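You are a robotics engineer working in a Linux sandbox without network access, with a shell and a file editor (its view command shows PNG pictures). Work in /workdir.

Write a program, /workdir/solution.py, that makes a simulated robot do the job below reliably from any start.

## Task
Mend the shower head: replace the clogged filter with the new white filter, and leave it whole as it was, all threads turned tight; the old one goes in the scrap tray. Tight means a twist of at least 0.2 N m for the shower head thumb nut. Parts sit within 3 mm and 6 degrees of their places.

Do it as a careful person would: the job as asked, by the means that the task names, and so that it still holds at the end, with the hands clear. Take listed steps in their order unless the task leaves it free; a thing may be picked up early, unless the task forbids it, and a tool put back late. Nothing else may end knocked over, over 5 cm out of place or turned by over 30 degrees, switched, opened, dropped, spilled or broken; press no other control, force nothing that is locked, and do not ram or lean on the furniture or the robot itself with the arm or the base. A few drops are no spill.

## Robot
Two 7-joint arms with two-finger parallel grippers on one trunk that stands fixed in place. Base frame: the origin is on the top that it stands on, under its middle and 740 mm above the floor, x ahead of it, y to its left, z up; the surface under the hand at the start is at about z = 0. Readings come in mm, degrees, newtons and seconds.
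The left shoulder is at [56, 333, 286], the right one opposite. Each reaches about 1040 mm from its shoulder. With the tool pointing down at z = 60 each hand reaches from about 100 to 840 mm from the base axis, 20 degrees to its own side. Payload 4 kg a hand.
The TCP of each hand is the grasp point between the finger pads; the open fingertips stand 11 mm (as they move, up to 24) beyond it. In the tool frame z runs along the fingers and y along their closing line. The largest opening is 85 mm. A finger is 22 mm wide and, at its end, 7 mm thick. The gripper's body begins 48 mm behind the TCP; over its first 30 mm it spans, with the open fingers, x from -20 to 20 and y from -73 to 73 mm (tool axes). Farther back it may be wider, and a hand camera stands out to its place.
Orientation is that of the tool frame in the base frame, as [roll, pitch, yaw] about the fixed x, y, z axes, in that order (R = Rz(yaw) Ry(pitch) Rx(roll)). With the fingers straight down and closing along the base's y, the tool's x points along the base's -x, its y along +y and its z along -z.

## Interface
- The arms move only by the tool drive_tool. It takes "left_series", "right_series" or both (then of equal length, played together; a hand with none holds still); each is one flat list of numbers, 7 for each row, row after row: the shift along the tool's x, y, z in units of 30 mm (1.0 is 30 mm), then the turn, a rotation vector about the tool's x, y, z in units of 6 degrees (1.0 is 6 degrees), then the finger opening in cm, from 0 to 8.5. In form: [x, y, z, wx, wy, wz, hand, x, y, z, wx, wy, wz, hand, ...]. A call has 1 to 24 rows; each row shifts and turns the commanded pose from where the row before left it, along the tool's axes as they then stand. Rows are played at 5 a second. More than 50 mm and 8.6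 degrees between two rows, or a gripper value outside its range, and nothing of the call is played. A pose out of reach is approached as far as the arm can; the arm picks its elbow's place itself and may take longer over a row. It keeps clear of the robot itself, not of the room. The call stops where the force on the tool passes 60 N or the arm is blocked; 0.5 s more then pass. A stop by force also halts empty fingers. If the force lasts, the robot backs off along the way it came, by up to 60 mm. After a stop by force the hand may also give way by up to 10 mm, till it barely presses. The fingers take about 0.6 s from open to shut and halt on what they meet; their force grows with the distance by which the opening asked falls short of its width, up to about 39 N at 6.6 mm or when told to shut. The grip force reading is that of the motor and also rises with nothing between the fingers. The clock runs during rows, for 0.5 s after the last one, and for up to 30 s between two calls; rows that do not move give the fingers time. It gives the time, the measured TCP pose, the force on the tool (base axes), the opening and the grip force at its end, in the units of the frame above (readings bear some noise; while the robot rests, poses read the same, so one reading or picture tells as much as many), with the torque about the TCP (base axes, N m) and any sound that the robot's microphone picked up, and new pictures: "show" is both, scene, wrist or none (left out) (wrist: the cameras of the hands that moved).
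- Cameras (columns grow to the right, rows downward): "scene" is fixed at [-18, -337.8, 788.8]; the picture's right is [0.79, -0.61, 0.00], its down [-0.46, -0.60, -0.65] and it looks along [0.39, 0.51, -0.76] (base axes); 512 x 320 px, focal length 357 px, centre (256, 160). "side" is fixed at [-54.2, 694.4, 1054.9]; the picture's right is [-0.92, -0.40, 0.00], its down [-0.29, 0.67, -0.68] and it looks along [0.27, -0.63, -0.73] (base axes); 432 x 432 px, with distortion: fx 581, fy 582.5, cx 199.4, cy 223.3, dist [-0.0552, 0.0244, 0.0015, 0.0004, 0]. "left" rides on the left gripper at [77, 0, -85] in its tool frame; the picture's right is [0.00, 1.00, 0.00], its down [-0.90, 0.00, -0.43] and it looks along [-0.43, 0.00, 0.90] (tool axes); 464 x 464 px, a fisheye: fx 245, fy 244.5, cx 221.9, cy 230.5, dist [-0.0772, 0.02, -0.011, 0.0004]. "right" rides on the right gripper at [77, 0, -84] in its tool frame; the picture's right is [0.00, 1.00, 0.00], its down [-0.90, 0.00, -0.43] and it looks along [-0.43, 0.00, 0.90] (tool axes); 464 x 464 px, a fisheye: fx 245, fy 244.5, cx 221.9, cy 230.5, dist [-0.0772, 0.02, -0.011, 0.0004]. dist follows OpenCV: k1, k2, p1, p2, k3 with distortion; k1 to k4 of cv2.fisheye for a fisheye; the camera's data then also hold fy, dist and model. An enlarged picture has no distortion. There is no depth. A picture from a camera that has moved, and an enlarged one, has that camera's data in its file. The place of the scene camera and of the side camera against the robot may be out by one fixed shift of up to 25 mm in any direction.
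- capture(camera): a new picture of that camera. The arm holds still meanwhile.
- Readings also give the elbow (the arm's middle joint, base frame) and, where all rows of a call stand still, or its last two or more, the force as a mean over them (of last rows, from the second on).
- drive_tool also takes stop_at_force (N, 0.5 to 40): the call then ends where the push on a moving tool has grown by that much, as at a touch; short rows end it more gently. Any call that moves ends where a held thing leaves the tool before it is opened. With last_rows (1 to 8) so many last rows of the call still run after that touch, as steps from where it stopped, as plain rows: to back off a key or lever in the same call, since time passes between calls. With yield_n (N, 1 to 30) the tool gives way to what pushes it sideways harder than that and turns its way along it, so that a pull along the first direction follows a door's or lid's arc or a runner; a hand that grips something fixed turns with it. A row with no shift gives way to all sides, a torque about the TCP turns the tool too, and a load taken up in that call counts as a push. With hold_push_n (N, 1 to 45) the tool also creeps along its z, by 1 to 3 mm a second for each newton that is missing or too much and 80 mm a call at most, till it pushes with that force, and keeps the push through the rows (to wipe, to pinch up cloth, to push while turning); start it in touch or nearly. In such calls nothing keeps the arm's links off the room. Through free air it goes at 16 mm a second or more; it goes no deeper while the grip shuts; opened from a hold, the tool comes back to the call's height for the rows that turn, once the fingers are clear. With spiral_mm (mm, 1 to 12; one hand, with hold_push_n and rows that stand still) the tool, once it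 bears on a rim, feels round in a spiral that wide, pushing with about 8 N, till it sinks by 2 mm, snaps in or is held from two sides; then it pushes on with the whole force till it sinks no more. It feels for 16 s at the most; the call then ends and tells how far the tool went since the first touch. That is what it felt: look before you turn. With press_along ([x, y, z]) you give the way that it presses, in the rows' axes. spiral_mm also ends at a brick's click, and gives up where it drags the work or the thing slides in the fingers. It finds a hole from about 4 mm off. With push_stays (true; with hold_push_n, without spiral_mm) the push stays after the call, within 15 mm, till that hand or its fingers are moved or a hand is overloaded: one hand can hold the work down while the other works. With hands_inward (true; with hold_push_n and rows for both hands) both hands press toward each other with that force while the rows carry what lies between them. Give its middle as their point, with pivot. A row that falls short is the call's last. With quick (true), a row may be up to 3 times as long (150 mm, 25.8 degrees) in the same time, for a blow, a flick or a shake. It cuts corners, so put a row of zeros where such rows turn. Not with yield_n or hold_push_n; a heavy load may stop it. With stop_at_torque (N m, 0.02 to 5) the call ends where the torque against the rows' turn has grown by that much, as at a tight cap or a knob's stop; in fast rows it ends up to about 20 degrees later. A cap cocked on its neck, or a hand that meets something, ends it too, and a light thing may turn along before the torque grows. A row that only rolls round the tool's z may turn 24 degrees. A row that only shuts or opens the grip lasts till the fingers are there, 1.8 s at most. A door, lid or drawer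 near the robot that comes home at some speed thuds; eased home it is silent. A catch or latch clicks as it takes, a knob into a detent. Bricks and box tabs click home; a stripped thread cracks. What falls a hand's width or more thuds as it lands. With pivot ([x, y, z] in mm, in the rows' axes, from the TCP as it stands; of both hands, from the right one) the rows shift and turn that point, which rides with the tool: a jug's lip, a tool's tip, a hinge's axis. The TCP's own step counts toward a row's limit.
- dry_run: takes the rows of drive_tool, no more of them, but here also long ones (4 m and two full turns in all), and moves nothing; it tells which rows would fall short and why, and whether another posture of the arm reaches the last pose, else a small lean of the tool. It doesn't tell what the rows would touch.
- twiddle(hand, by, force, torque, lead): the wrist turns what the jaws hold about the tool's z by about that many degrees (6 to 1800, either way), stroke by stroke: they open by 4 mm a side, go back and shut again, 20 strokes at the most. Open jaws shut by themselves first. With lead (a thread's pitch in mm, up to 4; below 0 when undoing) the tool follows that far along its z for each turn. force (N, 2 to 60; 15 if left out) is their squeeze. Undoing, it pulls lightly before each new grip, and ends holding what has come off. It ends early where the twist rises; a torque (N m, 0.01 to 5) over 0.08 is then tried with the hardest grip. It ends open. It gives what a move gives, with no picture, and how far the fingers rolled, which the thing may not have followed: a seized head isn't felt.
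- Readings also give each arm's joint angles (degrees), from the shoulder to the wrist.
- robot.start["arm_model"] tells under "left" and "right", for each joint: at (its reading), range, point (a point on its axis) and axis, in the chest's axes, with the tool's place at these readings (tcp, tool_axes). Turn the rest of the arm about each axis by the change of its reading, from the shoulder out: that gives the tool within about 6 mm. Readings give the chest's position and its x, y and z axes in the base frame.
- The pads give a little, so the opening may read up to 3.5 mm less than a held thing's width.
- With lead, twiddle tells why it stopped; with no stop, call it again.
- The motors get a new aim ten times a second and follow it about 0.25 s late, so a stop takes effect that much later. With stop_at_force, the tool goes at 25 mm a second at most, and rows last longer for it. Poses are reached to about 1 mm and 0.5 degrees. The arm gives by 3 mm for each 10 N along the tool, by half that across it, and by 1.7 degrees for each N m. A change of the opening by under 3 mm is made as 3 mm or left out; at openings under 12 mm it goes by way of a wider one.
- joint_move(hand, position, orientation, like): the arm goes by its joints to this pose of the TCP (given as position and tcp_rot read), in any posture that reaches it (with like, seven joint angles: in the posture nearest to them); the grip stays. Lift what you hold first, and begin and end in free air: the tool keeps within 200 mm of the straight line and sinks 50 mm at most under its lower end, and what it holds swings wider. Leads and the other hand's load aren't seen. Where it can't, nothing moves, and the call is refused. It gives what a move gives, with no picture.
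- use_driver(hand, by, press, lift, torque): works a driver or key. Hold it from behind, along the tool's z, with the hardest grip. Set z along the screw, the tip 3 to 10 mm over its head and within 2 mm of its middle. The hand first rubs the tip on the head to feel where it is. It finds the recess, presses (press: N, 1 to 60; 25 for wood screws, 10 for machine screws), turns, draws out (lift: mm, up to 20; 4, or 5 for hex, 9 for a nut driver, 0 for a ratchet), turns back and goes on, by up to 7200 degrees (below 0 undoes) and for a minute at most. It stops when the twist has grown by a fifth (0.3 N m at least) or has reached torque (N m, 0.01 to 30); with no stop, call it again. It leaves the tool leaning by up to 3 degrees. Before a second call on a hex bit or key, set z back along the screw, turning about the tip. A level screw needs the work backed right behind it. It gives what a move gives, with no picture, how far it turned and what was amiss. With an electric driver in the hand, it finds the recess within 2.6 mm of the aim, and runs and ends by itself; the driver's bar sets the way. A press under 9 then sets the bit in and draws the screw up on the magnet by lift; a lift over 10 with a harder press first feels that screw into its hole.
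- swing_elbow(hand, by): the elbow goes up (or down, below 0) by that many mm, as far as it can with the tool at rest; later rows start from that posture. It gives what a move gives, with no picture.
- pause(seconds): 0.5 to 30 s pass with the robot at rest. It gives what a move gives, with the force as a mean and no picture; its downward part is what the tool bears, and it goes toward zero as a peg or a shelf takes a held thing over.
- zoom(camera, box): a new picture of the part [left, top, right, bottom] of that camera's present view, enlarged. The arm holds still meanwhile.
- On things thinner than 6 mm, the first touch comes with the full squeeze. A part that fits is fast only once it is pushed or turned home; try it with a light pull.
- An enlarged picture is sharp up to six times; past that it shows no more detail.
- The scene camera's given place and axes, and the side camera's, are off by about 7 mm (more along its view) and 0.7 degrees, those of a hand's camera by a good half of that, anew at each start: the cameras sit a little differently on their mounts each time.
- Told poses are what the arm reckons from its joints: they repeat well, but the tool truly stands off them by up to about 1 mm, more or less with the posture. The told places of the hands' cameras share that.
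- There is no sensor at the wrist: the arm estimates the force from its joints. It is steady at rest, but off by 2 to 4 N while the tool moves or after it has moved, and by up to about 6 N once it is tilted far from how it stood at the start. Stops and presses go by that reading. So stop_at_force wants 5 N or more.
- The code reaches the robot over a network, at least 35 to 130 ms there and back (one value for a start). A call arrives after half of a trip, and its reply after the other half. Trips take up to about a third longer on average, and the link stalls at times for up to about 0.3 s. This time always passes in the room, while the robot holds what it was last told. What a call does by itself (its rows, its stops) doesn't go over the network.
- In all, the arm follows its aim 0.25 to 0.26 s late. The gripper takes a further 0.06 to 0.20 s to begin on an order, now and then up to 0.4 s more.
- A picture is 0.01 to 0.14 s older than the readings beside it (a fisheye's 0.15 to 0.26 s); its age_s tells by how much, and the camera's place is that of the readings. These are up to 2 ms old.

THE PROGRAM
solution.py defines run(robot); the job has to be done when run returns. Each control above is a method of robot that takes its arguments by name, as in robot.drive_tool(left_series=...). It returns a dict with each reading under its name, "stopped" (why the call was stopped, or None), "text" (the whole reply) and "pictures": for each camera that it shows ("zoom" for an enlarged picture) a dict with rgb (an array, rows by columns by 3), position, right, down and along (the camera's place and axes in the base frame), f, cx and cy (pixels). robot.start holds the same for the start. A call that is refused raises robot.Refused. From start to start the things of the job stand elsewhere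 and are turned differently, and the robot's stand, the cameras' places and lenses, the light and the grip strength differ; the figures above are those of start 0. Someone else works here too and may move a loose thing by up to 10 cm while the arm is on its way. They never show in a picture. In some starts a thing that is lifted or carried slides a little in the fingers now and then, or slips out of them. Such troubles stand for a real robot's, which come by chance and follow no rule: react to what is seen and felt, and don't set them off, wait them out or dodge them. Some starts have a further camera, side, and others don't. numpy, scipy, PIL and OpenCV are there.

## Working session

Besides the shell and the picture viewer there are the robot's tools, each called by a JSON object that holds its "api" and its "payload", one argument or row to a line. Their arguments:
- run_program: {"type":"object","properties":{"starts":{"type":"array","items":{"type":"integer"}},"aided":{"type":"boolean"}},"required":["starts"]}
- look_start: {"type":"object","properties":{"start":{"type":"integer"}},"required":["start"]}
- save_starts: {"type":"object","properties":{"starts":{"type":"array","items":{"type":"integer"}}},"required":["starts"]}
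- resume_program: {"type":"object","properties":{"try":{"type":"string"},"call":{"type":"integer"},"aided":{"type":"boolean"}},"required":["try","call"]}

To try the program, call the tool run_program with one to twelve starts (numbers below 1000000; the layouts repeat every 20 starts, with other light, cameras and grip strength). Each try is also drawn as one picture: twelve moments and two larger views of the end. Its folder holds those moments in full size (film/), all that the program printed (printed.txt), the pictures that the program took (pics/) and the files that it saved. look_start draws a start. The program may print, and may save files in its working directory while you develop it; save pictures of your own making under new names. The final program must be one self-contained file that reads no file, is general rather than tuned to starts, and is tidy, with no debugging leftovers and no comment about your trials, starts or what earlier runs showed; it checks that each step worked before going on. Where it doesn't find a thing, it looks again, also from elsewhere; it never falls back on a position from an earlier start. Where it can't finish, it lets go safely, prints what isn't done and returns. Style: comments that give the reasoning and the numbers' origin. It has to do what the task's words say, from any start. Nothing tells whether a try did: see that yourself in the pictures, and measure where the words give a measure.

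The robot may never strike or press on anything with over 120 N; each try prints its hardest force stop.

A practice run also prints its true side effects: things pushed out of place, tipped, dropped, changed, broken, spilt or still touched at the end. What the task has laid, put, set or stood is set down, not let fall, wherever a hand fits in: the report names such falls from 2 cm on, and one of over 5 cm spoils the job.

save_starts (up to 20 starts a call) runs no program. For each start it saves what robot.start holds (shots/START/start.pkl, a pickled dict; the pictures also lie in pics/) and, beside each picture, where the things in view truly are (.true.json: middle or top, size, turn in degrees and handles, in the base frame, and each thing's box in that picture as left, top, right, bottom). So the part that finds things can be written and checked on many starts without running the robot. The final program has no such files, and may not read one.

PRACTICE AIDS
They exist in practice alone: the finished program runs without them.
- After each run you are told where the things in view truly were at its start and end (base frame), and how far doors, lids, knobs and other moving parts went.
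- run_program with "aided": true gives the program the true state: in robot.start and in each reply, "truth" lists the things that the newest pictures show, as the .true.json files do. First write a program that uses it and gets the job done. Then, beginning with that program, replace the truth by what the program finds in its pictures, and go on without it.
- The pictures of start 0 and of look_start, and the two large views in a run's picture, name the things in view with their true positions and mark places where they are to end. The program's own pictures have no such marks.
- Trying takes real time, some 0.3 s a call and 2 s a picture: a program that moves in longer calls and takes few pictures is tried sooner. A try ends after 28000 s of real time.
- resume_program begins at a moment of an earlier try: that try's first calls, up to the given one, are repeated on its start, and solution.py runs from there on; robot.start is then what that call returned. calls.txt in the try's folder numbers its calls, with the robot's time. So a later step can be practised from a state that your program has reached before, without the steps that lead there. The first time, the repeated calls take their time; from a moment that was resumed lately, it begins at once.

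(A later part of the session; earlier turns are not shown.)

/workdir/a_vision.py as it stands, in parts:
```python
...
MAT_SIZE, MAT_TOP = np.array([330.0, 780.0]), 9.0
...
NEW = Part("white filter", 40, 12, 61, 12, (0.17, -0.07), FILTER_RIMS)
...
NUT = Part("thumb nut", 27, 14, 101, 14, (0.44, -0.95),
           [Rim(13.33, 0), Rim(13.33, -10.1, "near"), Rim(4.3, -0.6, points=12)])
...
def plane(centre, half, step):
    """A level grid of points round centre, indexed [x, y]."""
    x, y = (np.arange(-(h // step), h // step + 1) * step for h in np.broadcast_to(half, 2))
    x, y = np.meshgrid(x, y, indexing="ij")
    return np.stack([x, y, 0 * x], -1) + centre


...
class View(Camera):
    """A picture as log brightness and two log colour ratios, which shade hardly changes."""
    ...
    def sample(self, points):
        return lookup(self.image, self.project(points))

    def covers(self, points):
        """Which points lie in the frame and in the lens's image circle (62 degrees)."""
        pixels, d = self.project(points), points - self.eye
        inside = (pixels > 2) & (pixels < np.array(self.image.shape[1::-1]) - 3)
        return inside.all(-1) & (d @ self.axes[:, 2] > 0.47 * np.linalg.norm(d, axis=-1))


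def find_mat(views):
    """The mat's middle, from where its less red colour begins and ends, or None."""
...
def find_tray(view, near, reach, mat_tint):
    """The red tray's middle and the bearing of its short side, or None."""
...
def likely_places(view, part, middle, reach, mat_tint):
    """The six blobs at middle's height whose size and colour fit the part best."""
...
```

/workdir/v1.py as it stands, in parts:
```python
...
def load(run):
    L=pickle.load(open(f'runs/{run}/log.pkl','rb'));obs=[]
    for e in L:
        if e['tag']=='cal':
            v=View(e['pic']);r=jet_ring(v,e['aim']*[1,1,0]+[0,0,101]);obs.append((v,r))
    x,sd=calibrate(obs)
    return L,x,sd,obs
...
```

```bash
cd /workdir && cat lib1.py && cat p3.py && cat v1.py && cat v2.py && cat lm.py && ls runs shots shots/0 shots/0/pics
```

```text
import numpy as np, cv2, pickle
from scipy.spatial.transform import Rotation as Rot

def rotm(rpy): return Rot.from_euler('xyz', rpy, degrees=True).as_matrix()
def down(phi): return Rot.from_euler('z', phi, degrees=True).as_matrix() @ np.diag([1.,-1.,-1.])
def tip(w): return 11+np.sqrt(57.5**2-(37-(85-w)/2)**2)-44

class Arm:
    def __init__(s, robot, side):
        s.r=robot; s.side=side; s.sync(robot.start)
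        s.w=min(85.,robot.start[side+'_width'])
    def sync(s, rep):
        s.last=rep
        s.p=np.array(rep[s.side+'_position'],float); s.R=rotm(rep[s.side+'_tcp_rot'])
    def rows(s, p=None, R=None, w=None, step=40., turn=8., n=None):
        R=s.R if R is None else R; w=s.w if w is None else w
        p=s.p if p is None else np.array(p,float)
        rv=Rot.from_matrix(s.R.T@R).as_rotvec(degrees=True)
        n=n or max(1,int(np.ceil(max(np.linalg.norm(p-s.p)/step,np.linalg.norm(rv)/turn))))
        out=[];dR=Rot.from_rotvec(rv/n,degrees=True).as_matrix();p0=s.p
        for i in range(n):
            q=np.round(p0+(p-p0)*(i+1)/n,1)
            out.append(list(s.R.T@(q-s.p)/30)+list(rv/n/6)+[w/10]); s.R=s.R@dR; s.p=q
        s.w=w
        return out
    def roll(s,deg,dz=0.,per=24.):
        n=int(np.ceil(abs(deg)/per-1e-9))
        zs=np.diff(np.round(np.linspace(0,dz,n+1),1))
        s.R=s.R@Rot.from_euler('z',-deg,degrees=True).as_matrix(); s.p=s.p+[0,0,zs.sum()]
        return [[0,0,-z/30,0,0,-deg/n/6,s.w/10] for z in zs]
    def play(s, rows, **kw):
        for i in range(0,len(rows),24):
            rep=s.r.drive_tool(**{s.side+'_series':[float(x) for r in rows[i:i+24] for x in r]},**kw)
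            s.last=rep
            if rep['stopped']:
                s.sync(rep);break
        return rep
    def go(s,p=None,R=None,w=None,step=40.,turn=8.,n=None,still=0,**kw):
        return s.play(s.rows(p,R,w,step,turn,n)+(s.rows(n=still) if still else []),**kw)
    def grip(s,w,**kw):
        return s.go(w=w,**kw)
    def show(s,tag=''):
        r=s.last;k=s.side
        e=Rot.from_matrix(s.R.T@rotm(r[k+'_tcp_rot'])).as_rotvec(degrees=True)
        print(tag,'t',r['clock'],'cmd',np.round(s.p,1),'err',np.round(r[k+'_position']-s.p,1),np.round(e,1),'F',r[k+'_contact_force'],'M',r[k+'_moment'],'w',r[k+'_width'],'g',r[k+'_grip_force'],'J',np.round(r[k+'_joint angles']).astype(int),r['stopped'] or '')

def project(pic,P):
    d=np.atleast_2d(P)-pic['position']
    x,y,z=d@pic['right'],d@pic['down'],d@pic['along']
    if pic.get('model')=='fisheye':
        r=np.hypot(x,y)+1e-12;t=np.arctan2(r,z);k=pic['dist']
        td=t*(1+k[0]*t**2+k[1]*t**4+k[2]*t**6+k[3]*t**8)
        a,b=x/r*td,y/r*td
    else: a,b=x/z,y/z
    return np.stack([pic['cx']+pic['f']*a,pic['cy']+pic.get('fy',pic['f'])*b],-1)

LOG=[]
def snap(A,P,radius,tag):
    base=A.r.start['pictures'][A.side] if 'pictures' in A.r.start and A.side in A.r.start['pictures'] else FISH
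    R=rotm(A.last[A.side+'_tcp_rot']);p=np.array(A.last[A.side+'_position'])
    pic=dict(base,position=p+R@[77,0,-84.5],right=R@[0,1,0],down=R@[-.902,0,-.432],along=R@[-.432,0,.902])
    u,v=project(pic,P)[0]; half=245*radius/np.linalg.norm(P-pic['position'])
    rep=A.r.zoom(camera=A.side,box=[int(u-half),int(v-half),int(u-half)+int(2*half),int(v-half)+int(2*half)])
    LOG.append(dict(tag=tag,pic=rep['pictures']['zoom'],p=p,R=R,w=A.last[A.side+'_width'],truth=rep.get('truth'),aim=np.array(P)))
    pickle.dump(LOG,open('log.pkl','wb'))
    return rep
FISH=dict(f=245.,fy=244.5,cx=221.9,cy=230.5,dist=[-0.0772,0.02,-0.011,0.0004],model='fisheye')
def truth(rep,only=None):
    for t in rep.get('truth',[]):
        if 'centre' in t and not any(k in t['name'] for k in('leaflet','board','tray')) and (only is None or any(k in t['name'] for k in only)): print('    ',t['name'],t['centre'],t['size'],t['yaw'],t['tilt'],t['foot_top_z'])
def extra(rep):
    print('   ', [l for l in rep['text'].split('\n') if not l.startswith(('left_','right_','chest','clock'))])
import pickle,json,glob,sys,time
import a_vision as V
from a_vision import *
np.set_printoptions(suppress=True,precision=2,linewidth=200)
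Z=np.zeros(6)
for i in range(20):
    S=pickle.load(open(f'shots/{i}/start.pkl','rb'))
    T={t['name']:t for t in json.load(open(glob.glob(f'/workdir/shots/{i}/**/*right*.true.json',recursive=True)[0]))if 'centre' in t} 
    vs=[View(S['pictures'][c],Z) for c in('right','left')]
    m=find_mat(vs);H=np.array(T['shower head thumb nut']['centre'])
    v=vs[0];P=plane(m,MAT_SIZE/2-20,10);mt=np.median(v.sample(P)[v.covers(P)],0)[1:]
    tr=find_tray(v,m,MAT_SIZE/2+60,mt)
    c=likely_places(v,NUT,m+[0,0,106],MAT_SIZE/2,mt);f=likely_places(v,NEW,m+[0,0,12],MAT_SIZE/2+20,mt)
    F=np.array(T['white filter']['centre'])
    print(i,'mat',m[:2]-H[:2]-[30,0],[None if (q:=find_mat([w])) is None else q[:2]-m[:2] for w in vs],mt,'tray',tr and (tr[0]-H[:2]-[-20,-280],round(tr[1])),'nut',np.linalg.norm((c-H)[:,:2],axis=1).round(),'filter',np.linalg.norm((f-F)[:,:2],axis=1).round())
import numpy as np, cv2, pickle
from scipy.spatial.transform import Rotation as Rot
from scipy.optimize import least_squares

def turn(vec): return Rot.from_rotvec(vec, degrees=True).as_matrix()
class View:
    def __init__(s,pic,mount=np.zeros(6)):
        s.pic=pic; s.remount(mount); s.log=np.log(pic['rgb'].astype(np.float32)+8)
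    def remount(s,mount):
        A=np.stack([s.pic['right'],s.pic['down'],s.pic['along']],1)
        s.axes=A@turn(mount[3:]); s.eye=s.pic['position']+A@mount[:3]
    def project(s,P):
        d=(np.asarray(P,float)-s.eye)@s.axes; pic=s.pic
        if pic.get('model')=='fisheye':
            r=np.hypot(d[...,0],d[...,1])+1e-9;t=np.arctan2(r,d[...,2]);k=pic['dist']
            g=t*(1+k[0]*t**2+k[1]*t**4+k[2]*t**6+k[3]*t**8)/r
        else: g=1/d[...,2]
        return np.stack([pic['cx']+pic['f']*d[...,0]*g,pic['cy']+pic.get('fy',pic['f'])*d[...,1]*g],-1)
    def sample(s,P): return lookup(s.log,s.project(P))
def lookup(img,uv):
    uv=uv.astype(np.float32)
    return cv2.remap(img,uv[...,0],uv[...,1],cv2.INTER_LINEAR,borderMode=cv2.BORDER_REPLICATE)
def grid(c,half,step):
    a=np.arange(-half,half+step/2,step); X,Y=np.meshgrid(c[0]+a,c[1]+a,indexing='ij')
    return np.stack([X,Y,np.full_like(X,c[2])],-1)
def circle(r,a,z=0.): return np.stack([r*np.cos(a),r*np.sin(a),z+0*a],-1)
JET=23.4
def jet_ring(v,c,half=45):
    step=0.2
    P=grid(c,half,step); g=v.sample(P).mean(2)
    core=cv2.GaussianBlur(g,(0,0),0.6/step)
    ys,xs=np.nonzero((core==cv2.erode(core,np.ones((11,11))))[12:-12,12:-12]);ys+=12;xs+=12
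    a=np.linspace(0,2*np.pi,12,endpoint=False)
    ring=core[ys[:,None]+np.round(11*np.sin(a)).astype(int),xs[:,None]+np.round(11*np.cos(a)).astype(int)]-core[ys,xs][:,None]
    depth=np.sort(ring,1)[:,1]
    keep=np.argsort(-depth)[:50];keep=keep[depth[keep]>0.1]
    ys,xs=ys[keep],xs[keep]
    if len(ys)<14: return None
    sub=lambda l,m,r:(l-r)/2/(l+r-2*m+1e-9)*step
    pts=P[ys,xs]+np.stack([sub(core[ys-1,xs],core[ys,xs],core[ys+1,xs]),sub(core[ys,xs-1],core[ys,xs],core[ys,xs+1]),0*ys],-1)
    z=pts[:,0]+1j*pts[:,1]
    i,j,k=np.array(list(__import__('itertools').combinations(range(len(z)),3))).T
    w=(z[k]-z[i])/(z[j]-z[i]); mid=z[i]+(z[j]-z[i])*(w-abs(w)**2)/(2j*w.imag+1e-12); rad=abs(mid-z[i])
    on=(abs(abs(z-mid[:,None])-rad[:,None])<0.5)&(abs(rad/JET-1)<0.1)[:,None]
    b=on.sum(1).argmax(); on=on[b]
    if on.sum()<12: return None
    ang=np.angle(z[on]-mid[b]); reg=abs(np.exp(24j*ang).mean())
    if reg<0.7: return None
    return np.array([mid[b].real,mid[b].imag,c[2]]),v.project(pts[on]),ang,reg,rad[b]
def calibrate(obs):
    c,_,ang=obs[0][1][:3]; ph=np.angle(np.exp(24j*ang).sum())/24; st=np.pi/12
    def f(x):
        out=[]
        for v,(c0,uv,a,*_) in obs:
            v.remount(x[:6]);a=np.round((a-ph)/st)*st
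            out.append(((v.project(circle(JET,a+x[8],101)+[x[6],x[7],0])-uv)*np.linalg.norm(v.eye-c)/v.pic['f']).ravel())
        return np.concatenate(out+[x[:3]/20,x[3:6]/2])
    r=least_squares(f,np.r_[np.zeros(6),c[:2],ph],loss='soft_l1',f_scale=0.3)
    return r.x,r.fun.std()
def load(run):
    L=pickle.load(open(f'runs/{run}/log.pkl','rb'));obs=[]
    for e in L:
        if e['tag']=='cal':
            v=View(e['pic']);r=jet_ring(v,e['aim']*[1,1,0]+[0,0,101]);obs.append((v,r))
    x,sd=calibrate(obs)
    return L,x,sd,obs
if __name__=='__main__':
    for run in ['005_start19','005_start5','005_start18','006_start19','006_start5','006_start18','006_start7']:
        L,x,sd,obs=load(run);print(run,np.round(x,2),round(sd,3),[(len(o[1][2]),round(o[1][3],2),round(o[1][4],1)) for o in obs])
from v1 import *
from collections import namedtuple
import time
Part=namedtuple('Part','name radius height rims')
# rim: radius, level, side (0 all,1 near,-1 far), sign, count
BORE=(4.45,-0.6,0,0,24)
def ring(r,h): return [(r,0,0,0,64),(r,-h,1,0,64),BORE]
GROOVES=[(r+1.6*k,0,0,s,24) for k in (0,2,4,6) for r,s in ((8.0,-1),(8.85,1))]
NUT=Part('nut',13.3,14,ring(13.3,14))
FACE=Part('face',28.1,40,[(27.1,0,1,0,48),(28.1,-1,0,0,96),(28.1,-40,1,0,64),BORE])
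WHEEL=Part('wheel',20,11,ring(16.55,11))
LIM=Part('limiter',14.75,11,ring(14.75,11))
NEW=Part('white',20,12,ring(20,12)+GROOVES)
OLD=Part('clogged',20,12,ring(20,12)+GROOVES)
def outline(part,top,eye):
    out=[]
    for k,(r,z,side,sign,n) in enumerate(part.rims):
        a=(np.arange(n)+0.38*k)*2*np.pi/n
        p=circle(r,a,z);o=circle(1,a);to=eye-top-p
        facing=(o*to).sum(1)/np.linalg.norm(to,axis=1)
        keep=(side*facing>0.08)|(side==0)
        out.append(np.c_[p,o,np.full(n,sign)][keep])
    out=np.concatenate(out);return out[:,:3],out[:,3:6],out[:,6]
def drawn(v,pts,outw,pose):
    R=turn([pose[3],pose[4],0]);P=pts@R.T+pose[:3]
    uv=v.project(P);t=v.project(P+0.1*np.cross([0,0,1],outw)@R.T)-uv
    n=np.stack([-t[:,1],t[:,0]],1)/np.linalg.norm(t,axis=1,keepdims=True)
    n*=np.sign(((v.project(P+0.1*outw@R.T)-uv)*n).sum(1))[:,None]
    return uv,n
def contrast(img,uv,n,sign,gap):
    d=lookup(img,uv+gap*n)-lookup(img,uv-gap*n)
    return np.where(sign==0,np.linalg.norm(d,axis=-1),np.maximum(sign*d.sum(-1)/3**.5,0))
def fit(v,part,guesses,reach,dbg=None):
    soft=cv2.GaussianBlur(v.log,(0,0),1.5);best=(-1,)
    for g in guesses:
        g=np.array(g,float)
        pts,outw,sign=outline(part,g,v.eye);uv,n=drawn(v,pts,outw,np.r_[g,0,0])
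        ppm=v.pic['f']/np.linalg.norm(g-v.eye)
        shifts=grid([0,0,0],reach,2/ppm).reshape(-1,3);shifts=shifts[np.linalg.norm(shifts,axis=1)<=reach]
        duv=v.project(g+shifts)-v.project(g)
        s=np.log1p(contrast(soft,uv+duv[:,None],n,sign,2)/0.06).mean(1)
        if s.max()>best[0]: best=(s.max(),g+shifts[s.argmax()])
    pose=np.r_[best[1],0,0];start=pose.copy();img=cv2.GaussianBlur(v.log,(0,0),1.0)
    for window in (5,4,3,3):
        pts,outw,sign=outline(part,pose[:3],v.eye);uv,n=drawn(v,pts,outw,pose)
        off=np.arange(-window,window+.1,.25)
        c=contrast(img,uv+off[:,None,None]*n,n,sign,1.2)
        k=c.argmax(0);peak=c.max(0);good=(k>0)&(k<len(off)-1)&(peak>0.05)
        edge=uv+off[k,None]*n;w=good*np.minimum(peak/0.15,1)
        def res(x):
            P=pts@turn([x[3],x[4],0]).T+x[:3]
            return np.r_[w*((v.project(P)-edge)*n).sum(1),(x-start)*[.1,.1,.1,.15,.15]]
        pose=least_squares(res,pose,loss='cauchy',f_scale=0.8).x
    uv,n=drawn(v,pts,outw,pose);err=((uv-edge)*n).sum(1)
    hit=good&(abs(err)<max(1.2,0.25*ppm))
    if dbg is not None: dbg.update(uv=uv,hit=hit,score=best[0],start=start)
    return pose,hit.mean()
def chroma(l): return np.stack([l[...,0]-l[...,1],l[...,2]-l[...,1]],-1)
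def tint(v,part,top):
    a=np.linspace(0,2*np.pi,40,endpoint=False)
    P=np.stack([circle(r,a) for r in np.linspace(6.5,min(part.rims[0][0],17)-1.5,5)])+top
    return np.median(chroma(v.sample(P)).reshape(-1,2),0)
def draw(v,d,tag):
    im=v.pic['rgb'].copy();im=np.clip(im*1.3,0,255).astype(np.uint8)
    for (u,w),h in zip(d['uv'],d['hit']): cv2.circle(im,(int(u*8),int(w*8)),10,(0,255,255) if h else (255,0,0),-1,cv2.LINE_AA,3)
    return tag,im
if __name__=='__main__':
    from lm import sheet
    np.set_printoptions(suppress=True,precision=2,linewidth=200)
    rng=np.random.default_rng(0);items=[]
    for run in ['006_start19','006_start5','006_start18','006_start7']:
        L,x,sd,obs=load(run)
        sv=View(L[0]['pic'],x[:6]);H=np.r_[x[6:8],9]
        matc=np.median(chroma(sv.sample(grid(H+[30,200,0],100,4))).reshape(-1,2),0);print(run,'mat',matc)
        for i,e in enumerate(L):
            for part in (NUT,FACE,WHEEL,LIM,NEW,OLD):
                if part.name in e['tag'] and e['tag'].split()[0] in('held','held2','put','over','held3') or (part is NUT and i in (1,2,7,11)):
                    t=[t for t in e['truth'] if part.name in t['name']]
                    if not t: continue
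                    t=t[0];top=np.array(t['centre'])+[0,0,part.height/2]
                    if np.linalg.norm(top-e['aim'])>15: continue
                    v=View(e['pic'],x[:6]);d={};t0=time.time()
                    g=top+np.r_[rng.uniform(-4,4,2),0]
                    pose,sup=fit(v,part,[g],8,d)
                    print('  %2d %-22s'%(i,e['tag']),pose-np.r_[top,0,0],'sup %.2f score %.2f'%(sup,d['score']),'tint',tint(v,part,pose[:3])-matc,'%.2fs'%(time.time()-t0),'ppm %.1f'%(v.pic['f']/np.linalg.norm(top-v.eye)))
                    if run=='006_start18': items.append(draw(v,d,e['tag']))
    sheet(items,'pics/a.png',6,320)
import sys,pickle,numpy as np
from PIL import Image,ImageDraw
def sheet(items,out,cols=6,cell=320):
    rows=(len(items)+cols-1)//cols
    im=Image.new('RGB',(cols*cell,rows*cell))
    for i,(tag,rgb) in enumerate(items):
        a=Image.fromarray(np.asarray(rgb));s=cell/max(a.size);a=a.resize((int(a.width*s),int(a.height*s)),Image.LANCZOS)
        ImageDraw.Draw(a).text((3,3),tag,fill=(255,255,0))
        im.paste(a,((i%cols)*cell,(i//cols)*cell))
    im.save(out)
if __name__=='__main__':
    L=pickle.load(open(sys.argv[1]+'/log.pkl','rb'))
    idx=eval(sys.argv[2]) if len(sys.argv)>2 else range(len(L))
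    idx=[i for i in idx if i<len(L)]
    sheet([(f"{i} {L[i]['tag']}",L[i]['pic']['rgb']) for i in idx],'pics/a.png',*[int(a) for a in sys.argv[3:]])
runs:
002_start4
003_start4
004_start4
005_start18
005_start19
005_start5
006_start18
006_start19
006_start5
006_start7
007_start7
008_start7
009_start10
009_start2
009_start7

shots:
0
1
10
11
12
13
14
15
16
17
18
19
2
3
4
5
6
7
8
9

shots/0:
pics
start.pkl

shots/0/pics:
000_left.json
000_left.png
000_left.true.json
000_right.json
000_right.png
000_right.true.json
000_scene.json
000_scene.png
000_scene.true.json
000_side.json
000_side.png
000_side.true.json
```

```bash
cd /workdir && cat > p3.py <<'EOF'
import pickle,json,glob,sys,time
import a_vision as V
from a_vision import *
np.set_printoptions(suppress=True,precision=2,linewidth=200)
Z=np.zeros(6)
def truth(i):
    T={}
    for f in glob.glob(f'/workdir/shots/{i}/pics/*.true.json'):
        for t in json.load(open(f)):
            if 'centre' in t: T[t['name']]=t
    return T
for i in range(20):
    S=pickle.load(open(f'shots/{i}/start.pkl','rb'))
    T=truth(i)
    if i==0: print({k:(v['centre'],v['size']) for k,v in T.items()})
    vs=[View(S['pictures'][c],Z) for c in('right','left')]
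    m=find_mat(vs);H=np.array([v for k,v in T.items() if 'nut' in k][0]['centre'])
    v=vs[0];P=plane(m,MAT_SIZE/2-20,10);mt=np.median(v.sample(P)[v.covers(P)],0)[1:]
    tr=find_tray(v,m,MAT_SIZE/2+60,mt)
    c=likely_places(v,NUT,m+[0,0,106],MAT_SIZE/2,mt);f=likely_places(v,NEW,m+[0,0,12],MAT_SIZE/2+20,mt)
    F=np.array([v for k,v in T.items() if 'white' in k][0]['centre'])
    print(i,'mat',m[:2]-H[:2]-[30,0],[None if (q:=find_mat([w])) is None else q[:2]-m[:2] for w in vs],mt,'tray',tr and (tr[0]-H[:2]-[-20,-280],round(tr[1])),'nut',np.linalg.norm((c-H)[:,:2],axis=1).round(),'filter',np.linalg.norm((f-F)[:,:2],axis=1).round())
EOF
python3 p3.py; cat t5.py; cat t8.py; cat t7.py
```

```text
{}
def find(rep,key):
    for t in rep['truth']:
        if key in t['name'] and 'centre' in t: return t
def settle(A,p):
    A.go(p,step=25,still=1)
    e=np.array(A.last['left_position'])-p
    if np.abs(e).max()>0.5: A.go(A.p-e,still=1)
def carry(A,xy,z):
    if A.p[2]<z: A.go([A.p[0],A.p[1],z],step=25)
    A.go([xy[0],xy[1],A.p[2]],down(0),step=30)
def take(A,t,tag,lift):
    c=np.array(t['centre']);foot,top=t['foot_top_z'];d=t['size'][1]
    tz=max(foot+2,top-18)+tip(d)
    A.go([c[0],c[1],max(tz+45,150 if foot>50 else 0)],w=min(85,d+20),step=30,still=1)
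    rep=snap(A,np.array([c[0],c[1],top]),d/2+20,'over '+tag)
    t=find(rep,t['name']) or t;c=np.array(t['centre'])
    settle(A,np.array([c[0],c[1],tz]));A.show('at '+tag)
    A.grip(d-8);A.show('grip')
    A.go(A.p+[0,0,lift],step=10,still=1);A.show('lift')
    rep=snap(A,A.p-[0,0,tz-top],d/2+18,'held '+tag);truth(rep)
    return tz-foot,top-foot,d
def put(A,xy,floor,g,tag):
    A.go([xy[0],xy[1],floor+g[0]+6],step=25,still=1)
    rep=snap(A,A.p-[0,0,g[0]-g[1]],g[2]/2+18,'held2 '+tag);truth(rep,[tag])
    A.go([xy[0],xy[1],floor+g[0]-0.5],step=2,stop_at_force=6);A.show('down '+tag)
    A.grip(g[2]+14);A.show('open')
    A.go(A.p+[0,0,45],step=20,still=1)
    rep=snap(A,np.array([xy[0],xy[1],floor+g[1]]),g[2]/2+20,'put '+tag);truth(rep,[tag])
def thread(A,H,floor,g,tag,name):
    carry(A,[H[0]-10,H[1]],112+g[0]+45);A.go(n=1)
    rep=snap(A,np.array([H[0],H[1],112]),25,'stud '+tag)
    b=find(rep,'head body') ;t=find(rep,name);truth(rep)
    rep=snap(A,A.p-[0,0,g[0]-g[1]],g[2]/2+18,'held3 '+tag)
    t=find(rep,name)
    xy=np.array(A.last['left_position'][:2])+np.array(b['centre'][:2])-t['centre'][:2]
    settle(A,np.r_[xy,112+g[0]+4]);A.show('above')
    rep=snap(A,A.p-[0,0,g[0]-g[1]],g[2]/2+18,'held4 '+tag)
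    A.go(np.r_[A.p[:2],max(floor-1,104)+g[0]],step=2,stop_at_force=7);A.show('enter')
    if floor<105:
        A.go(np.r_[A.p[:2],floor+g[0]-0.5],step=5,stop_at_force=7);A.show('seat')
        A.grip(g[2]+14);A.show('open')
        A.go([A.p[0],A.p[1],160],step=20,still=1)
        rep=snap(A,np.array([H[0],H[1],floor+g[1]]),45,'seated '+tag);truth(rep)
def run(robot):
    T={t['name']:t for t in robot.start['truth']}
    B=Arm(robot,'right'); A=Arm(robot,'left')
    H=np.array(T['shower head thumb nut']['centre']); top=H+[0,0,7]
    ang=lambda p:np.degrees(np.arctan2(p[1]+330,p[0]-60))
    q=np.array([450,H[1]-500,350])
    B.go(q,Rot.from_euler('z',ang(q)-ang(B.p),degrees=True).as_matrix()@B.R);B.show('R')
    q=[H[0],H[1]-60,330]
    rep=robot.joint_move(hand='left',position=q,orientation=[180,0,0]);A.sync(rep);A.show('jm');extra(rep)
    rep=robot.capture(camera='left'); LOG.append(dict(tag='survey',pic=rep['pictures']['left'],truth=rep.get('truth')))
    A.go([H[0],H[1],160],down(0),w=40,still=1);A.show();snap(A,top,42,'cal')
    A.play(A.roll(90)+A.rows(n=1));snap(A,top,42,'cal')
    A.play(A.roll(-120)+A.rows(n=1));snap(A,top,42,'cal')
    A.play(A.roll(-120)+A.rows(n=1));snap(A,top,42,'cal')
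    settle(A,np.array([H[0],H[1],127.5]));A.show('nut')
    for i in range(12):
        if i: A.play(A.rows(w=36)+A.roll(-240)+A.rows(w=20))
        else: A.grip(20)
        A.show('shut')
        rep=A.play(A.roll(240,0.8 if i<11 else 0));A.show('turn');extra(rep)
        if i in(0,5,8,9,10,11):
            rep=snap(A,A.p-[0,0,12],32,'unscrew %d'%i);truth(rep,['nut','body','face'])
    A.go(A.p+[0,0,8],step=3,still=1);rep=snap(A,A.p-[0,0,20],40,'nut off');truth(rep)
    g=(A.p[2]-8-110,14,27);print(g)
    spots={'nut':H[:2]+[140,220],'face':H[:2]+[60,130],'a':H[:2]+[140,130],'b':H[:2]+[60,220]}
    A.go(A.p+[0,0,20]);A.play(A.roll(-90))
    carry(A,spots['nut'],160);put(A,spots['nut'],9,g,'nut')
    names=[]
    for k in ('face','a','b','old'):
        carry(A,H,170);A.go(n=1)
        rep=snap(A,np.array([H[0],H[1],95]),45,'stack');truth(rep)
        on=[t for t in rep['truth'] if 'centre' in t and np.hypot(*(np.array(t['centre'])-H)[:2])<8 and 'body' not in t['name']]
        t=max(on,key=lambda t:t['foot_top_z'][1]);names.append((t['name'],t['foot_top_z'][0]))
        g=take(A,t,t['name'],120-t['foot_top_z'][0])
        if k!='old':
            carry(A,spots[k],0);put(A,spots[k],9,g,t['name'])
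        else:
            xy=T['scrap tray']['centre'][:2];carry(A,xy,0);put(A,xy,13,g,t['name'])
    A.go([H[0],H[1]-60,330],w=60,step=45);rep=robot.capture(camera='left'); LOG.append(dict(tag='survey2',pic=rep['pictures']['left'],truth=rep.get('truth')));truth(rep)
    S=rep
    order=[('white filter',names[3][1]),names[2],names[1],names[0],('thumb nut',110)]
    for name,floor in order:
        t=find(S,name)
        carry(A,t['centre'],160)
        g=take(A,t,name,30)
        thread(A,H,floor,g,name,name)
    for i in range(12):
        if i==0:
            A.play(A.roll(90));A.show('backturn')
        else: A.play(A.rows(w=36)+A.roll(240)+A.rows(w=20))
        A.show('shut')
        rep=A.play(A.roll(-240,-0.8,per=24 if i<9 else 8),stop_at_torque=0.4 if i<9 else 0.25);A.show('turn');extra(rep)
        st=rep['stopped']
        rep=snap(A,A.p-[0,0,12],32,'screw %d'%i);truth(rep,['nut','body','face'])
        if st: break
    for i in range(4):
        rep=A.play(A.roll(-3)+A.rows(n=2));A.show('more');extra(rep)
    A.grip(40);A.go(A.p+[0,0,50],still=1);rep=snap(A,top,42,'end');truth(rep)
def find(rep,key):
    for t in rep['truth']:
        if key in t['name'] and 'centre' in t: return t
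def settle(A,p):
    A.go(p,step=25,still=1)
    e=np.array(A.last['left_position'])-p
    if np.abs(e).max()>0.5: A.go(A.p-e,still=1)
def run(robot):
    T={t['name']:t for t in robot.start['truth']}
    A=Arm(robot,'left')
    H=np.array(T['shower head thumb nut']['centre']); top=H+[0,0,7]
    mode=0 if H[1]<135 else 1 if H[1]<185 else 2
    print('H',H,'mode',mode)
    def see(tag):
        rep=snap(A,A.p-[0,0,12],32,tag);truth(rep,['nut','body'])
    def mz(tag):
        r=A.last;print(tag,'t',r['clock'],'yaw',r['left_tcp_rot'][2],'z',r['left_position'][2],'cmdz',round(A.p[2],1),'M',r['left_moment'],'F',r['left_contact_force'],r.get('left_mean force'),'w',r['left_width'],r['left_grip_force'],r['stopped'] or '',[k for k in r if 'sound' in k or 'heard' in k])
    rep=robot.joint_move(hand='left',position=[H[0],H[1]+20,330],orientation=[180,0,0]);A.sync(rep)
    A.go([H[0],H[1],160],down(0),w=36,still=1)
    A.play(A.roll(-150)+A.rows(n=1))
    settle(A,np.array([H[0],H[1],127.5]));A.grip(18);A.go(n=3);mz('shut');print(A.last['text'])
    for i in range(10):
        A.play(A.roll(2)+A.rows(n=2));mz('loosen')
    see('loosened')
    A.play(A.roll(220,0.8))
    for i in range(11):
        A.play(A.rows(w=36)+A.roll(-240)+A.rows(w=20))
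        A.play(A.roll(240,0.8 if i<10 else 0))
    see('free')
    z0=A.p[2]
    A.go(A.p+[0,0,12],step=4,still=3);mz('up');see('up')
    A.go(A.p+[[0,1.5,0],[1,0,0],[0,0,0]][mode],still=1)
    for i in range(8):
        A.go(A.p-[0,0,8 if i==0 else 1],step=2,still=3);mz('down')
    see('down')
    if mode<2:
        for i in range(14):
            if i: 
                A.play(A.rows(w=36)+A.rows(A.p+[0,0,1.5 if i==1 else 0])+A.roll(240)+A.rows(w=20)+A.rows(n=2));mz('shut')
            rep=A.play(A.roll(-240,-0.8,per=24 if i<8 else 12),stop_at_torque=0.3 if i<8 else 0.15);mz('turn');extra(rep)
            st=rep['stopped']
            see('screw %d'%i)
            if st and i>=8: break
        A.grip(16);A.go(n=3);mz('hard')
        for i in range(20 if mode==0 else 8):
            rep=A.play(A.roll(-2)+A.rows(n=2));mz('more');extra(rep)
            if i%4==3: see('more')
        A.grip(36);A.go(n=3);mz('open');see('open')
    else:
        for i in range(9):
            if i: 
                A.play(A.rows(w=36)+A.rows(A.p+[0,0,1.5 if i==1 else 0])+A.roll(240)+A.rows(w=20)+A.rows(n=2));mz('shut')
            rep=A.play(A.roll(-240,-0.8),stop_at_torque=0.3);mz('turn');extra(rep)
            see('screw %d'%i)
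        A.play(A.rows(w=36)+A.roll(150))
        for i in range(3):
            rep=robot.twiddle(hand='left',by=720,torque=0.35,lead=1.25);A.sync(rep);A.w=rep['left_width'];mz('twiddle');print(rep['text']);see('tw')
    A.grip(36)
    A.play(A.roll(60));A.grip(18);A.go(n=3);mz('shut')
    for i in range(10):
        A.play(A.roll(2)+A.rows(n=2));mz('loosen')
    see('loosened')
    A.grip(40);A.go(A.p+[0,0,50],still=1);rep=snap(A,top,42,'end');truth(rep)
def find(rep,key):
    for t in rep['truth']:
        if key in t['name'] and 'centre' in t: return t
def run(robot):
    A=Arm(robot,'left')
    H=np.array([330.,160.,0]);A.show('start');p0=A.p.copy()
    def see(tag,z=75):
        A.show(tag);rep=snap(A,np.array([330,160,z]),45,tag);truth(rep,['filter','body']);return rep
    A.grip(32)
    A.play(A.roll(-90,6,per=12));see('helix')
    A.play(A.roll(180,18,per=18));see('helix',95)
    A.grip(55,still=2);see('open mid',95)
    A.go(n=5);see('open mid later',95)
    A.grip(32,still=1);A.show('regrip')
    for i in range(4):
        A.go(A.p-[0,0,3],step=1,still=3);A.show('push');print(A.last.get('left_mean force'))
    see('pushed',85)
    A.play(A.roll(-180,20,per=18));see('helix',100)
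    A.play(A.roll(180,20,per=18));see('helix',110)
    A.play(A.roll(-90,10,per=18));see('helix',120)
    A.go(A.p+[0,0,10])
    A.go([310,-120,A.p[2]],down(0),step=30);A.go([310,-120,13+25.3],step=20);A.grip(52);A.go(A.p+[0,0,50],still=1)
    rep=snap(A,np.array([310,-120,25.]),60,'tray');truth(rep)
    A.go([415,-55,90],w=58);A.go([415,-55,34],step=20,still=1);A.grip(30);A.go([415,-55,182],step=25)
    A.go([320,160,182],step=30,still=1);rep=snap(A,np.array([330,160,112.]),25,'stud')
    rep=snap(A,A.p-[0,0,13],37,'held');truth(rep,['filter','body'])
    t=find(rep,'white');xy=np.array(A.last['left_position'][:2])+H[:2]-t['centre'][:2]
    A.go(np.r_[xy,141],step=20,still=2);see('above',125)
    for i in range(10):
        A.go(A.p-[0,0,5.5],step=2,still=3);A.show('push');print(A.last.get('left_mean force'))
        if i in (2,4,6):see('p',A.p[2]-15)
    A.grip(55,still=1);see('open')
    A.go(A.p+[0,0,70],step=20,still=1);see('up')Traceback (most recent call last):
  File "/workdir/p3.py", line 17, in <module>
    m=find_mat(vs);H=np.array([v for k,v in T.items() if 'nut' in k][0]['centre'])
                              ~~~~~~~~~~~~~~~~~~~~~~~~~~~~~~~~~~~~~~^^^
IndexError: list index out of range
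```

View /workdir/start0/pics/000_scene.png

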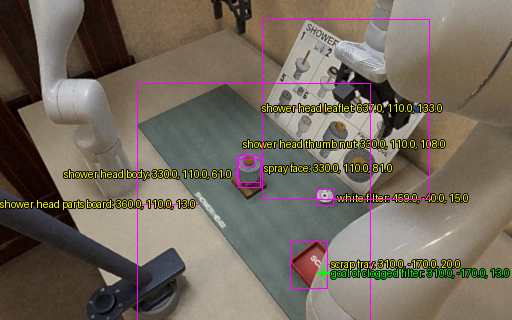

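```bash
cd /workdir && head -c 1500 shots/0/pics/000_right.true.json; python3 -c "
import pickle
S=pickle.load(open('shots/0/start.pkl','rb'));print(S.keys());print(S['text'][:1500])
L=pickle.load(open('runs/006_start18/log.pkl','rb'));print([(i,e['tag']) for i,e in enumerate(L)]);print(L[0]['truth'])"
```

```text
{"time_s": 0.0, "things": [{"name": "white filter", "centre": [459.0, -40.0, 15.0], "size": [40.0, 38.0, 12.0], "yaw": -8.0, "tilt": 0, "foot_top_z": [9.0, 21.0], "box": [235, 161, 260, 186]}, {"name": "spray face", "centre": [330.0, 110.0, 81.0], "size": [56.0, 55.0, 40.0], "yaw": -90.0, "tilt": 0, "foot_top_z": [61.0, 101.0], "box": [324, 82, 378, 132]}, {"name": "shower head thumb nut", "centre": [330.0, 110.0, 108.0], "size": [27.0, 27.0, 14.0], "yaw": -90.0, "tilt": 0, "foot_top_z": [101.0, 115.0], "box": [348, 95, 373, 120]}, {"name": "scrap tray", "top": [310.0, -170.0, 13.0], "size": [94.0, 79.0], "yaw": -90.0}, {"name": "scrap tray", "centre": [310.0, -170.0, 20.0], "size": [100.0, 85.0, 22.0], "yaw": -90.0, "tilt": 0, "foot_top_z": [9.0, 31.0], "box": [127, 61, 201, 117]}, {"name": "shower head leaflet", "centre": [637.0, 110.0, 133.0], "size": [420.0, 193.0, 265.0], "yaw": -90.0, "tilt": 0, "foot_top_z": [0.0, 265.0], "box": [207, 215, 445, 392]}, {"name": "shower head body", "centre": [330.0, 110.0, 61.0], "size": [56.0, 56.0, 103.0], "yaw": -90.0, "tilt": 0, "foot_top_z": [9.0, 112.0], "box": [323, 89, 368, 130]}, {"name": "shower head parts board", "centre": [360.0, 110.0, 13.0], "size": [780.0, 330.0, 26.0], "yaw": -90.0, "tilt": 0, "foot_top_z": [0.0, 26.0], "box": [78, 44, 471, 219]}]}dict_keys(['stopped', 'text', 'clock', 'left_position', 'left_tcp_rot', 'left_contact_force', 'left_moment', 'left_width', 'left_grip_force', 'left_joint angles',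 'left_elbow', 'right_position', 'right_tcp_rot', 'right_contact_force', 'right_moment', 'right_width', 'right_grip_force', 'right_joint angles', 'right_elbow', 'chest position', 'chest axes', 'pictures', 'arm_model'])
clock: 0.0
left_position: [436.1, 324.7, 339.4]
left_tcp_rot: [180.0, 0.1, 180.0]
left_contact_force: [0.0, -0.1, 0.1]
left_moment: [0.0, 0.0, 0.0]
left_width: 85.2
left_grip_force: 0.1
left_joint angles: [-53.0, 31.4, -87.7, 89.1, 31.5, 89.5, 145.4]
left_elbow: [180.0, 507.9, 648.0]
right_position: [453.0, -80.3, 324.5]
right_tcp_rot: [179.9, 0.0, 180.0]
right_contact_force: [-0.1, -0.1, 0.0]
right_moment: [0.08, 0.02, 0.03]
right_width: 85.2
right_grip_force: 0.0
right_joint angles: [20.4, 22.7, -18.4, 76.0, 7.0, 82.3, 141.6]
right_elbow: [212.1, -280.2, 675.0]
chest position: [-0.3, -0.1, 285.8]
chest axes: [[1.0, -0.0002, 0.0], [0.0002, 1.0, 0.0], [0.0, 0.0, 1.0]]
[(0, 'survey'), (1, 'cal'), (2, 'cal'), (3, 'cal'), (4, 'cal'), (5, 'unscrew 0'), (6, 'unscrew 5'), (7, 'unscrew 8'), (8, 'unscrew 9'), (9, 'unscrew 10'), (10, 'unscrew 11'), (11, 'nut off'), (12, 'held2 nut'), (13, 'put nut'), (14, 'stack'), (15, 'over spray face'), (16, 'held spray face'), (17, 'held2 spray face'), (18, 'put spray face'), (19, 'stack'), (20, 'over swirl wheel'), (21, 'held swirl wheel'), (22, 'held2 swirl wheel'), (23, 'put swirl wheel'), (24, 'stack'), (25, 'over flow limiter'), (26, 'held flow limiter'), (27, 'held2 flow limiter'), (28, 'put flow limiter'), (29, 'stack'), (30, 'over clogged filter'), (31, 'held clogged filter'), (32, 'held2 clogged filter'), (33, 'put clogged filter'), (34, 'survey2'), (35, 'over white filter'), (36, 'held white filter'), (37, 'stud white filter'), (38, 'held3 white filter'), (39, 'held4 white filter')]
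[{'name': 'white filter', 'centre': [270.0, -72.0, 15.0], 'size': [40.0, 38.0, 12.0], 'yaw': -13.0, 'tilt': 0, 'foot_top_z': [9.0, 21.0]}, {'name': 'spray face', 'centre': [280.0, 110.0, 81.0], 'size': [56.0, 55.0, 40.0], 'yaw': -90.0, 'tilt': 0, 'foot_top_z': [61.0, 101.0]}, {'name': 'shower head thumb nut', 'centre': [280.0, 110.0, 108.0], 'size': [27.0, 27.0, 14.0], 'yaw': -90.0, 'tilt': 0, 'foot_top_z': [101.0, 115.0]}, {'name': 'scrap tray', 'top': [260.0, -170.0, 13.0], 'size': [94.0, 79.0], 'yaw': -90.0}, {'name': 'shower head body', 'centre': [280.0, 110.0, 61.0], 'size': [56.0, 56.0, 103.0], 'yaw': -90.0, 'tilt': 0, 'foot_top_z': [9.0, 112.0]}, {'name': 'shower head parts board', 'centre': [310.0, 110.0, 13.0], 'size': [780.0, 330.0, 26.0], 'yaw': -90.0, 'tilt': 0, 'foot_top_z': [0.0, 26.0]}, {'name': 'scrap tray', 'centre': [260.0, -170.0, 20.0], 'size': [100.0, 85.0, 22.0], 'yaw': -90.0, 'tilt': 0, 'foot_top_z': [9.0, 31.0]}, {'name': 'shower head leaflet', 'centre': [587.0, 110.0, 133.0], 'size': [420.0, 193.0, 265.0], 'yaw': -90.0, 'tilt': 0, 'foot_top_z': [0.0, 265.0]}]
```

```bash
cd /workdir && sed -i "s/for t in json.load(open(f)):/for t in json.load(open(f))['things']:/" p3.py && python3 p3.py
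```

```text
{'white filter': ([459.0, -40.0, 15.0], [40.0, 38.0, 12.0]), 'spray face': ([330.0, 110.0, 81.0], [56.0, 55.0, 40.0]), 'shower head thumb nut': ([330.0, 110.0, 108.0], [27.0, 27.0, 14.0]), 'scrap tray': ([310.0, -170.0, 20.0], [100.0, 85.0, 22.0]), 'shower head leaflet': ([637.0, 110.0, 133.0], [420.0, 193.0, 265.0]), 'shower head body': ([330.0, 110.0, 61.0], [56.0, 56.0, 103.0]), 'shower head parts board': ([360.0, 110.0, 13.0], [780.0, 330.0, 26.0])}
0 mat [0. 0.] [array([0., 0.]), array([ 5., -5.])] [-0.07 -0.06] tray (array([2., 3.]), 180) nut [7.] filter [  1. 184. 166. 241. 242. 168.]
1 mat [-5.  0.] [array([0., 0.]), array([5., 0.])] [-0.17 -0.02] tray (array([-6.,  3.]), 180) nut [8.] filter [  8. 219. 171. 607. 569. 527.]
2 mat [0. 5.] [array([ 0., -5.]), array([0., 0.])] [-0.09 -0.05] tray (array([1., 4.]), 180) nut [  5. 241.] filter [  2. 202. 148. 158.  80.  55.]
3 mat [ 5. -5.] [array([-5.,  5.]), array([0., 0.])] [-0.05 -0.08] tray (array([2., 0.]), 180) nut [  7. 259.] filter [  4. 159. 209. 166. 202. 199.]
4 mat [0. 0.] [array([0., 0.]), None] [-0.11 -0.05] tray (array([6., 0.]), 180) nut [13.] filter [  2. 231. 241. 222. 312. 243.]
5 mat [0. 0.] [array([ 5., -5.]), array([0., 0.])] [-0.09 -0.07] tray (array([ 5., -1.]), 180) nut [7.] filter [  5. 177. 163. 156. 172. 463.]
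6 mat [0. 5.] [array([ 0., -5.]), array([0., 0.])] [-0.1  -0.04] tray (array([-3.,  3.]), 180) nut [  5. 256.] filter [266. 275.   1. 138. 242. 183.]
7 mat [0. 0.] [array([ 0., -5.]), array([0., 0.])] [-0.15 -0.03] tray (array([-1., -3.]), 180) nut [ 10. 227.] filter [  5. 198. 169. 173.  84. 236.]
8 mat [ 0. -5.] [array([0., 5.]), array([0., 0.])] [-0.1  -0.06] tray (array([0., 0.]), 180) nut [  9. 252.] filter [  4. 160. 208. 123. 150. 182.]
9 mat [0. 0.] [array([0., 0.]), None] [-0.07 -0.07] tray (array([-1.,  1.]), 180) nut [2.] filter [  1. 188. 218. 202. 218. 235.]
10 mat [0. 0.] [array([0., 0.]), array([-5.,  5.])] [-0.04 -0.1 ] tray (array([ 1., -1.]), 180) nut [4.] filter [  3. 177. 225. 213. 229. 321.]
11 mat [5. 0.] [array([0., 0.]), array([0., 0.])] [ 0.04 -0.14] tray (array([ 7., -2.]), 180) nut [  5. 254.] filter [  5. 140. 225. 356. 199. 178.]
12 mat [0. 5.] [array([0., 0.]), array([0., 0.])] [-0.09 -0.04] tray (array([1., 4.]), 180) nut [4.] filter [  5. 214. 146. 156.  77. 511.]
13 mat [-5. -5.] [array([5., 5.]), array([0., 0.])] [-0.09 -0.07] tray (array([-5., -2.]), 180) nut [3.] filter [  5. 147. 171. 186. 252. 235.]
14 mat [0. 0.] [array([0., 0.]), array([5., 0.])] [-0.1  -0.05] tray (array([-2.,  0.]), 180) nut [3.] filter [  1. 170. 190. 131. 165. 229.]
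15 mat [0. 5.] [array([-5.,  5.]), array([ 5., -5.])] [-0.02 -0.11] tray (array([-7.,  8.]), 180) nut [  8. 247.] filter [  9. 179. 141. 586. 185. 146.]
16 mat [0. 0.] [array([0., 5.]), None] [-0.09  0.01] tray (array([-1.,  4.]), 180) nut [  4. 248.] filter [  6. 185. 237. 487.  81. 330.]
17 mat [0. 0.] [array([-5.,  0.]), array([ 0., -5.])] [-0.08 -0.1 ] tray (array([-3.,  2.]), 180) nut [  6. 262.] filter [  4. 167. 214. 462. 511. 299.]
18 mat [ 0. -5.] [array([0., 0.]), array([0., 5.])] [-0.09 -0.02] tray (array([ 0., -4.]), 180) nut [10.] filter [  3. 183. 127. 149. 157. 243.]
19 mat [ 0. -5.] [array([0., 0.]), array([-5.,  0.])] [-0.16 -0.05] tray (array([ 3., -6.]), 180) nut [ 13. 257.] filter [  7. 158. 167. 165. 106. 257.]
```

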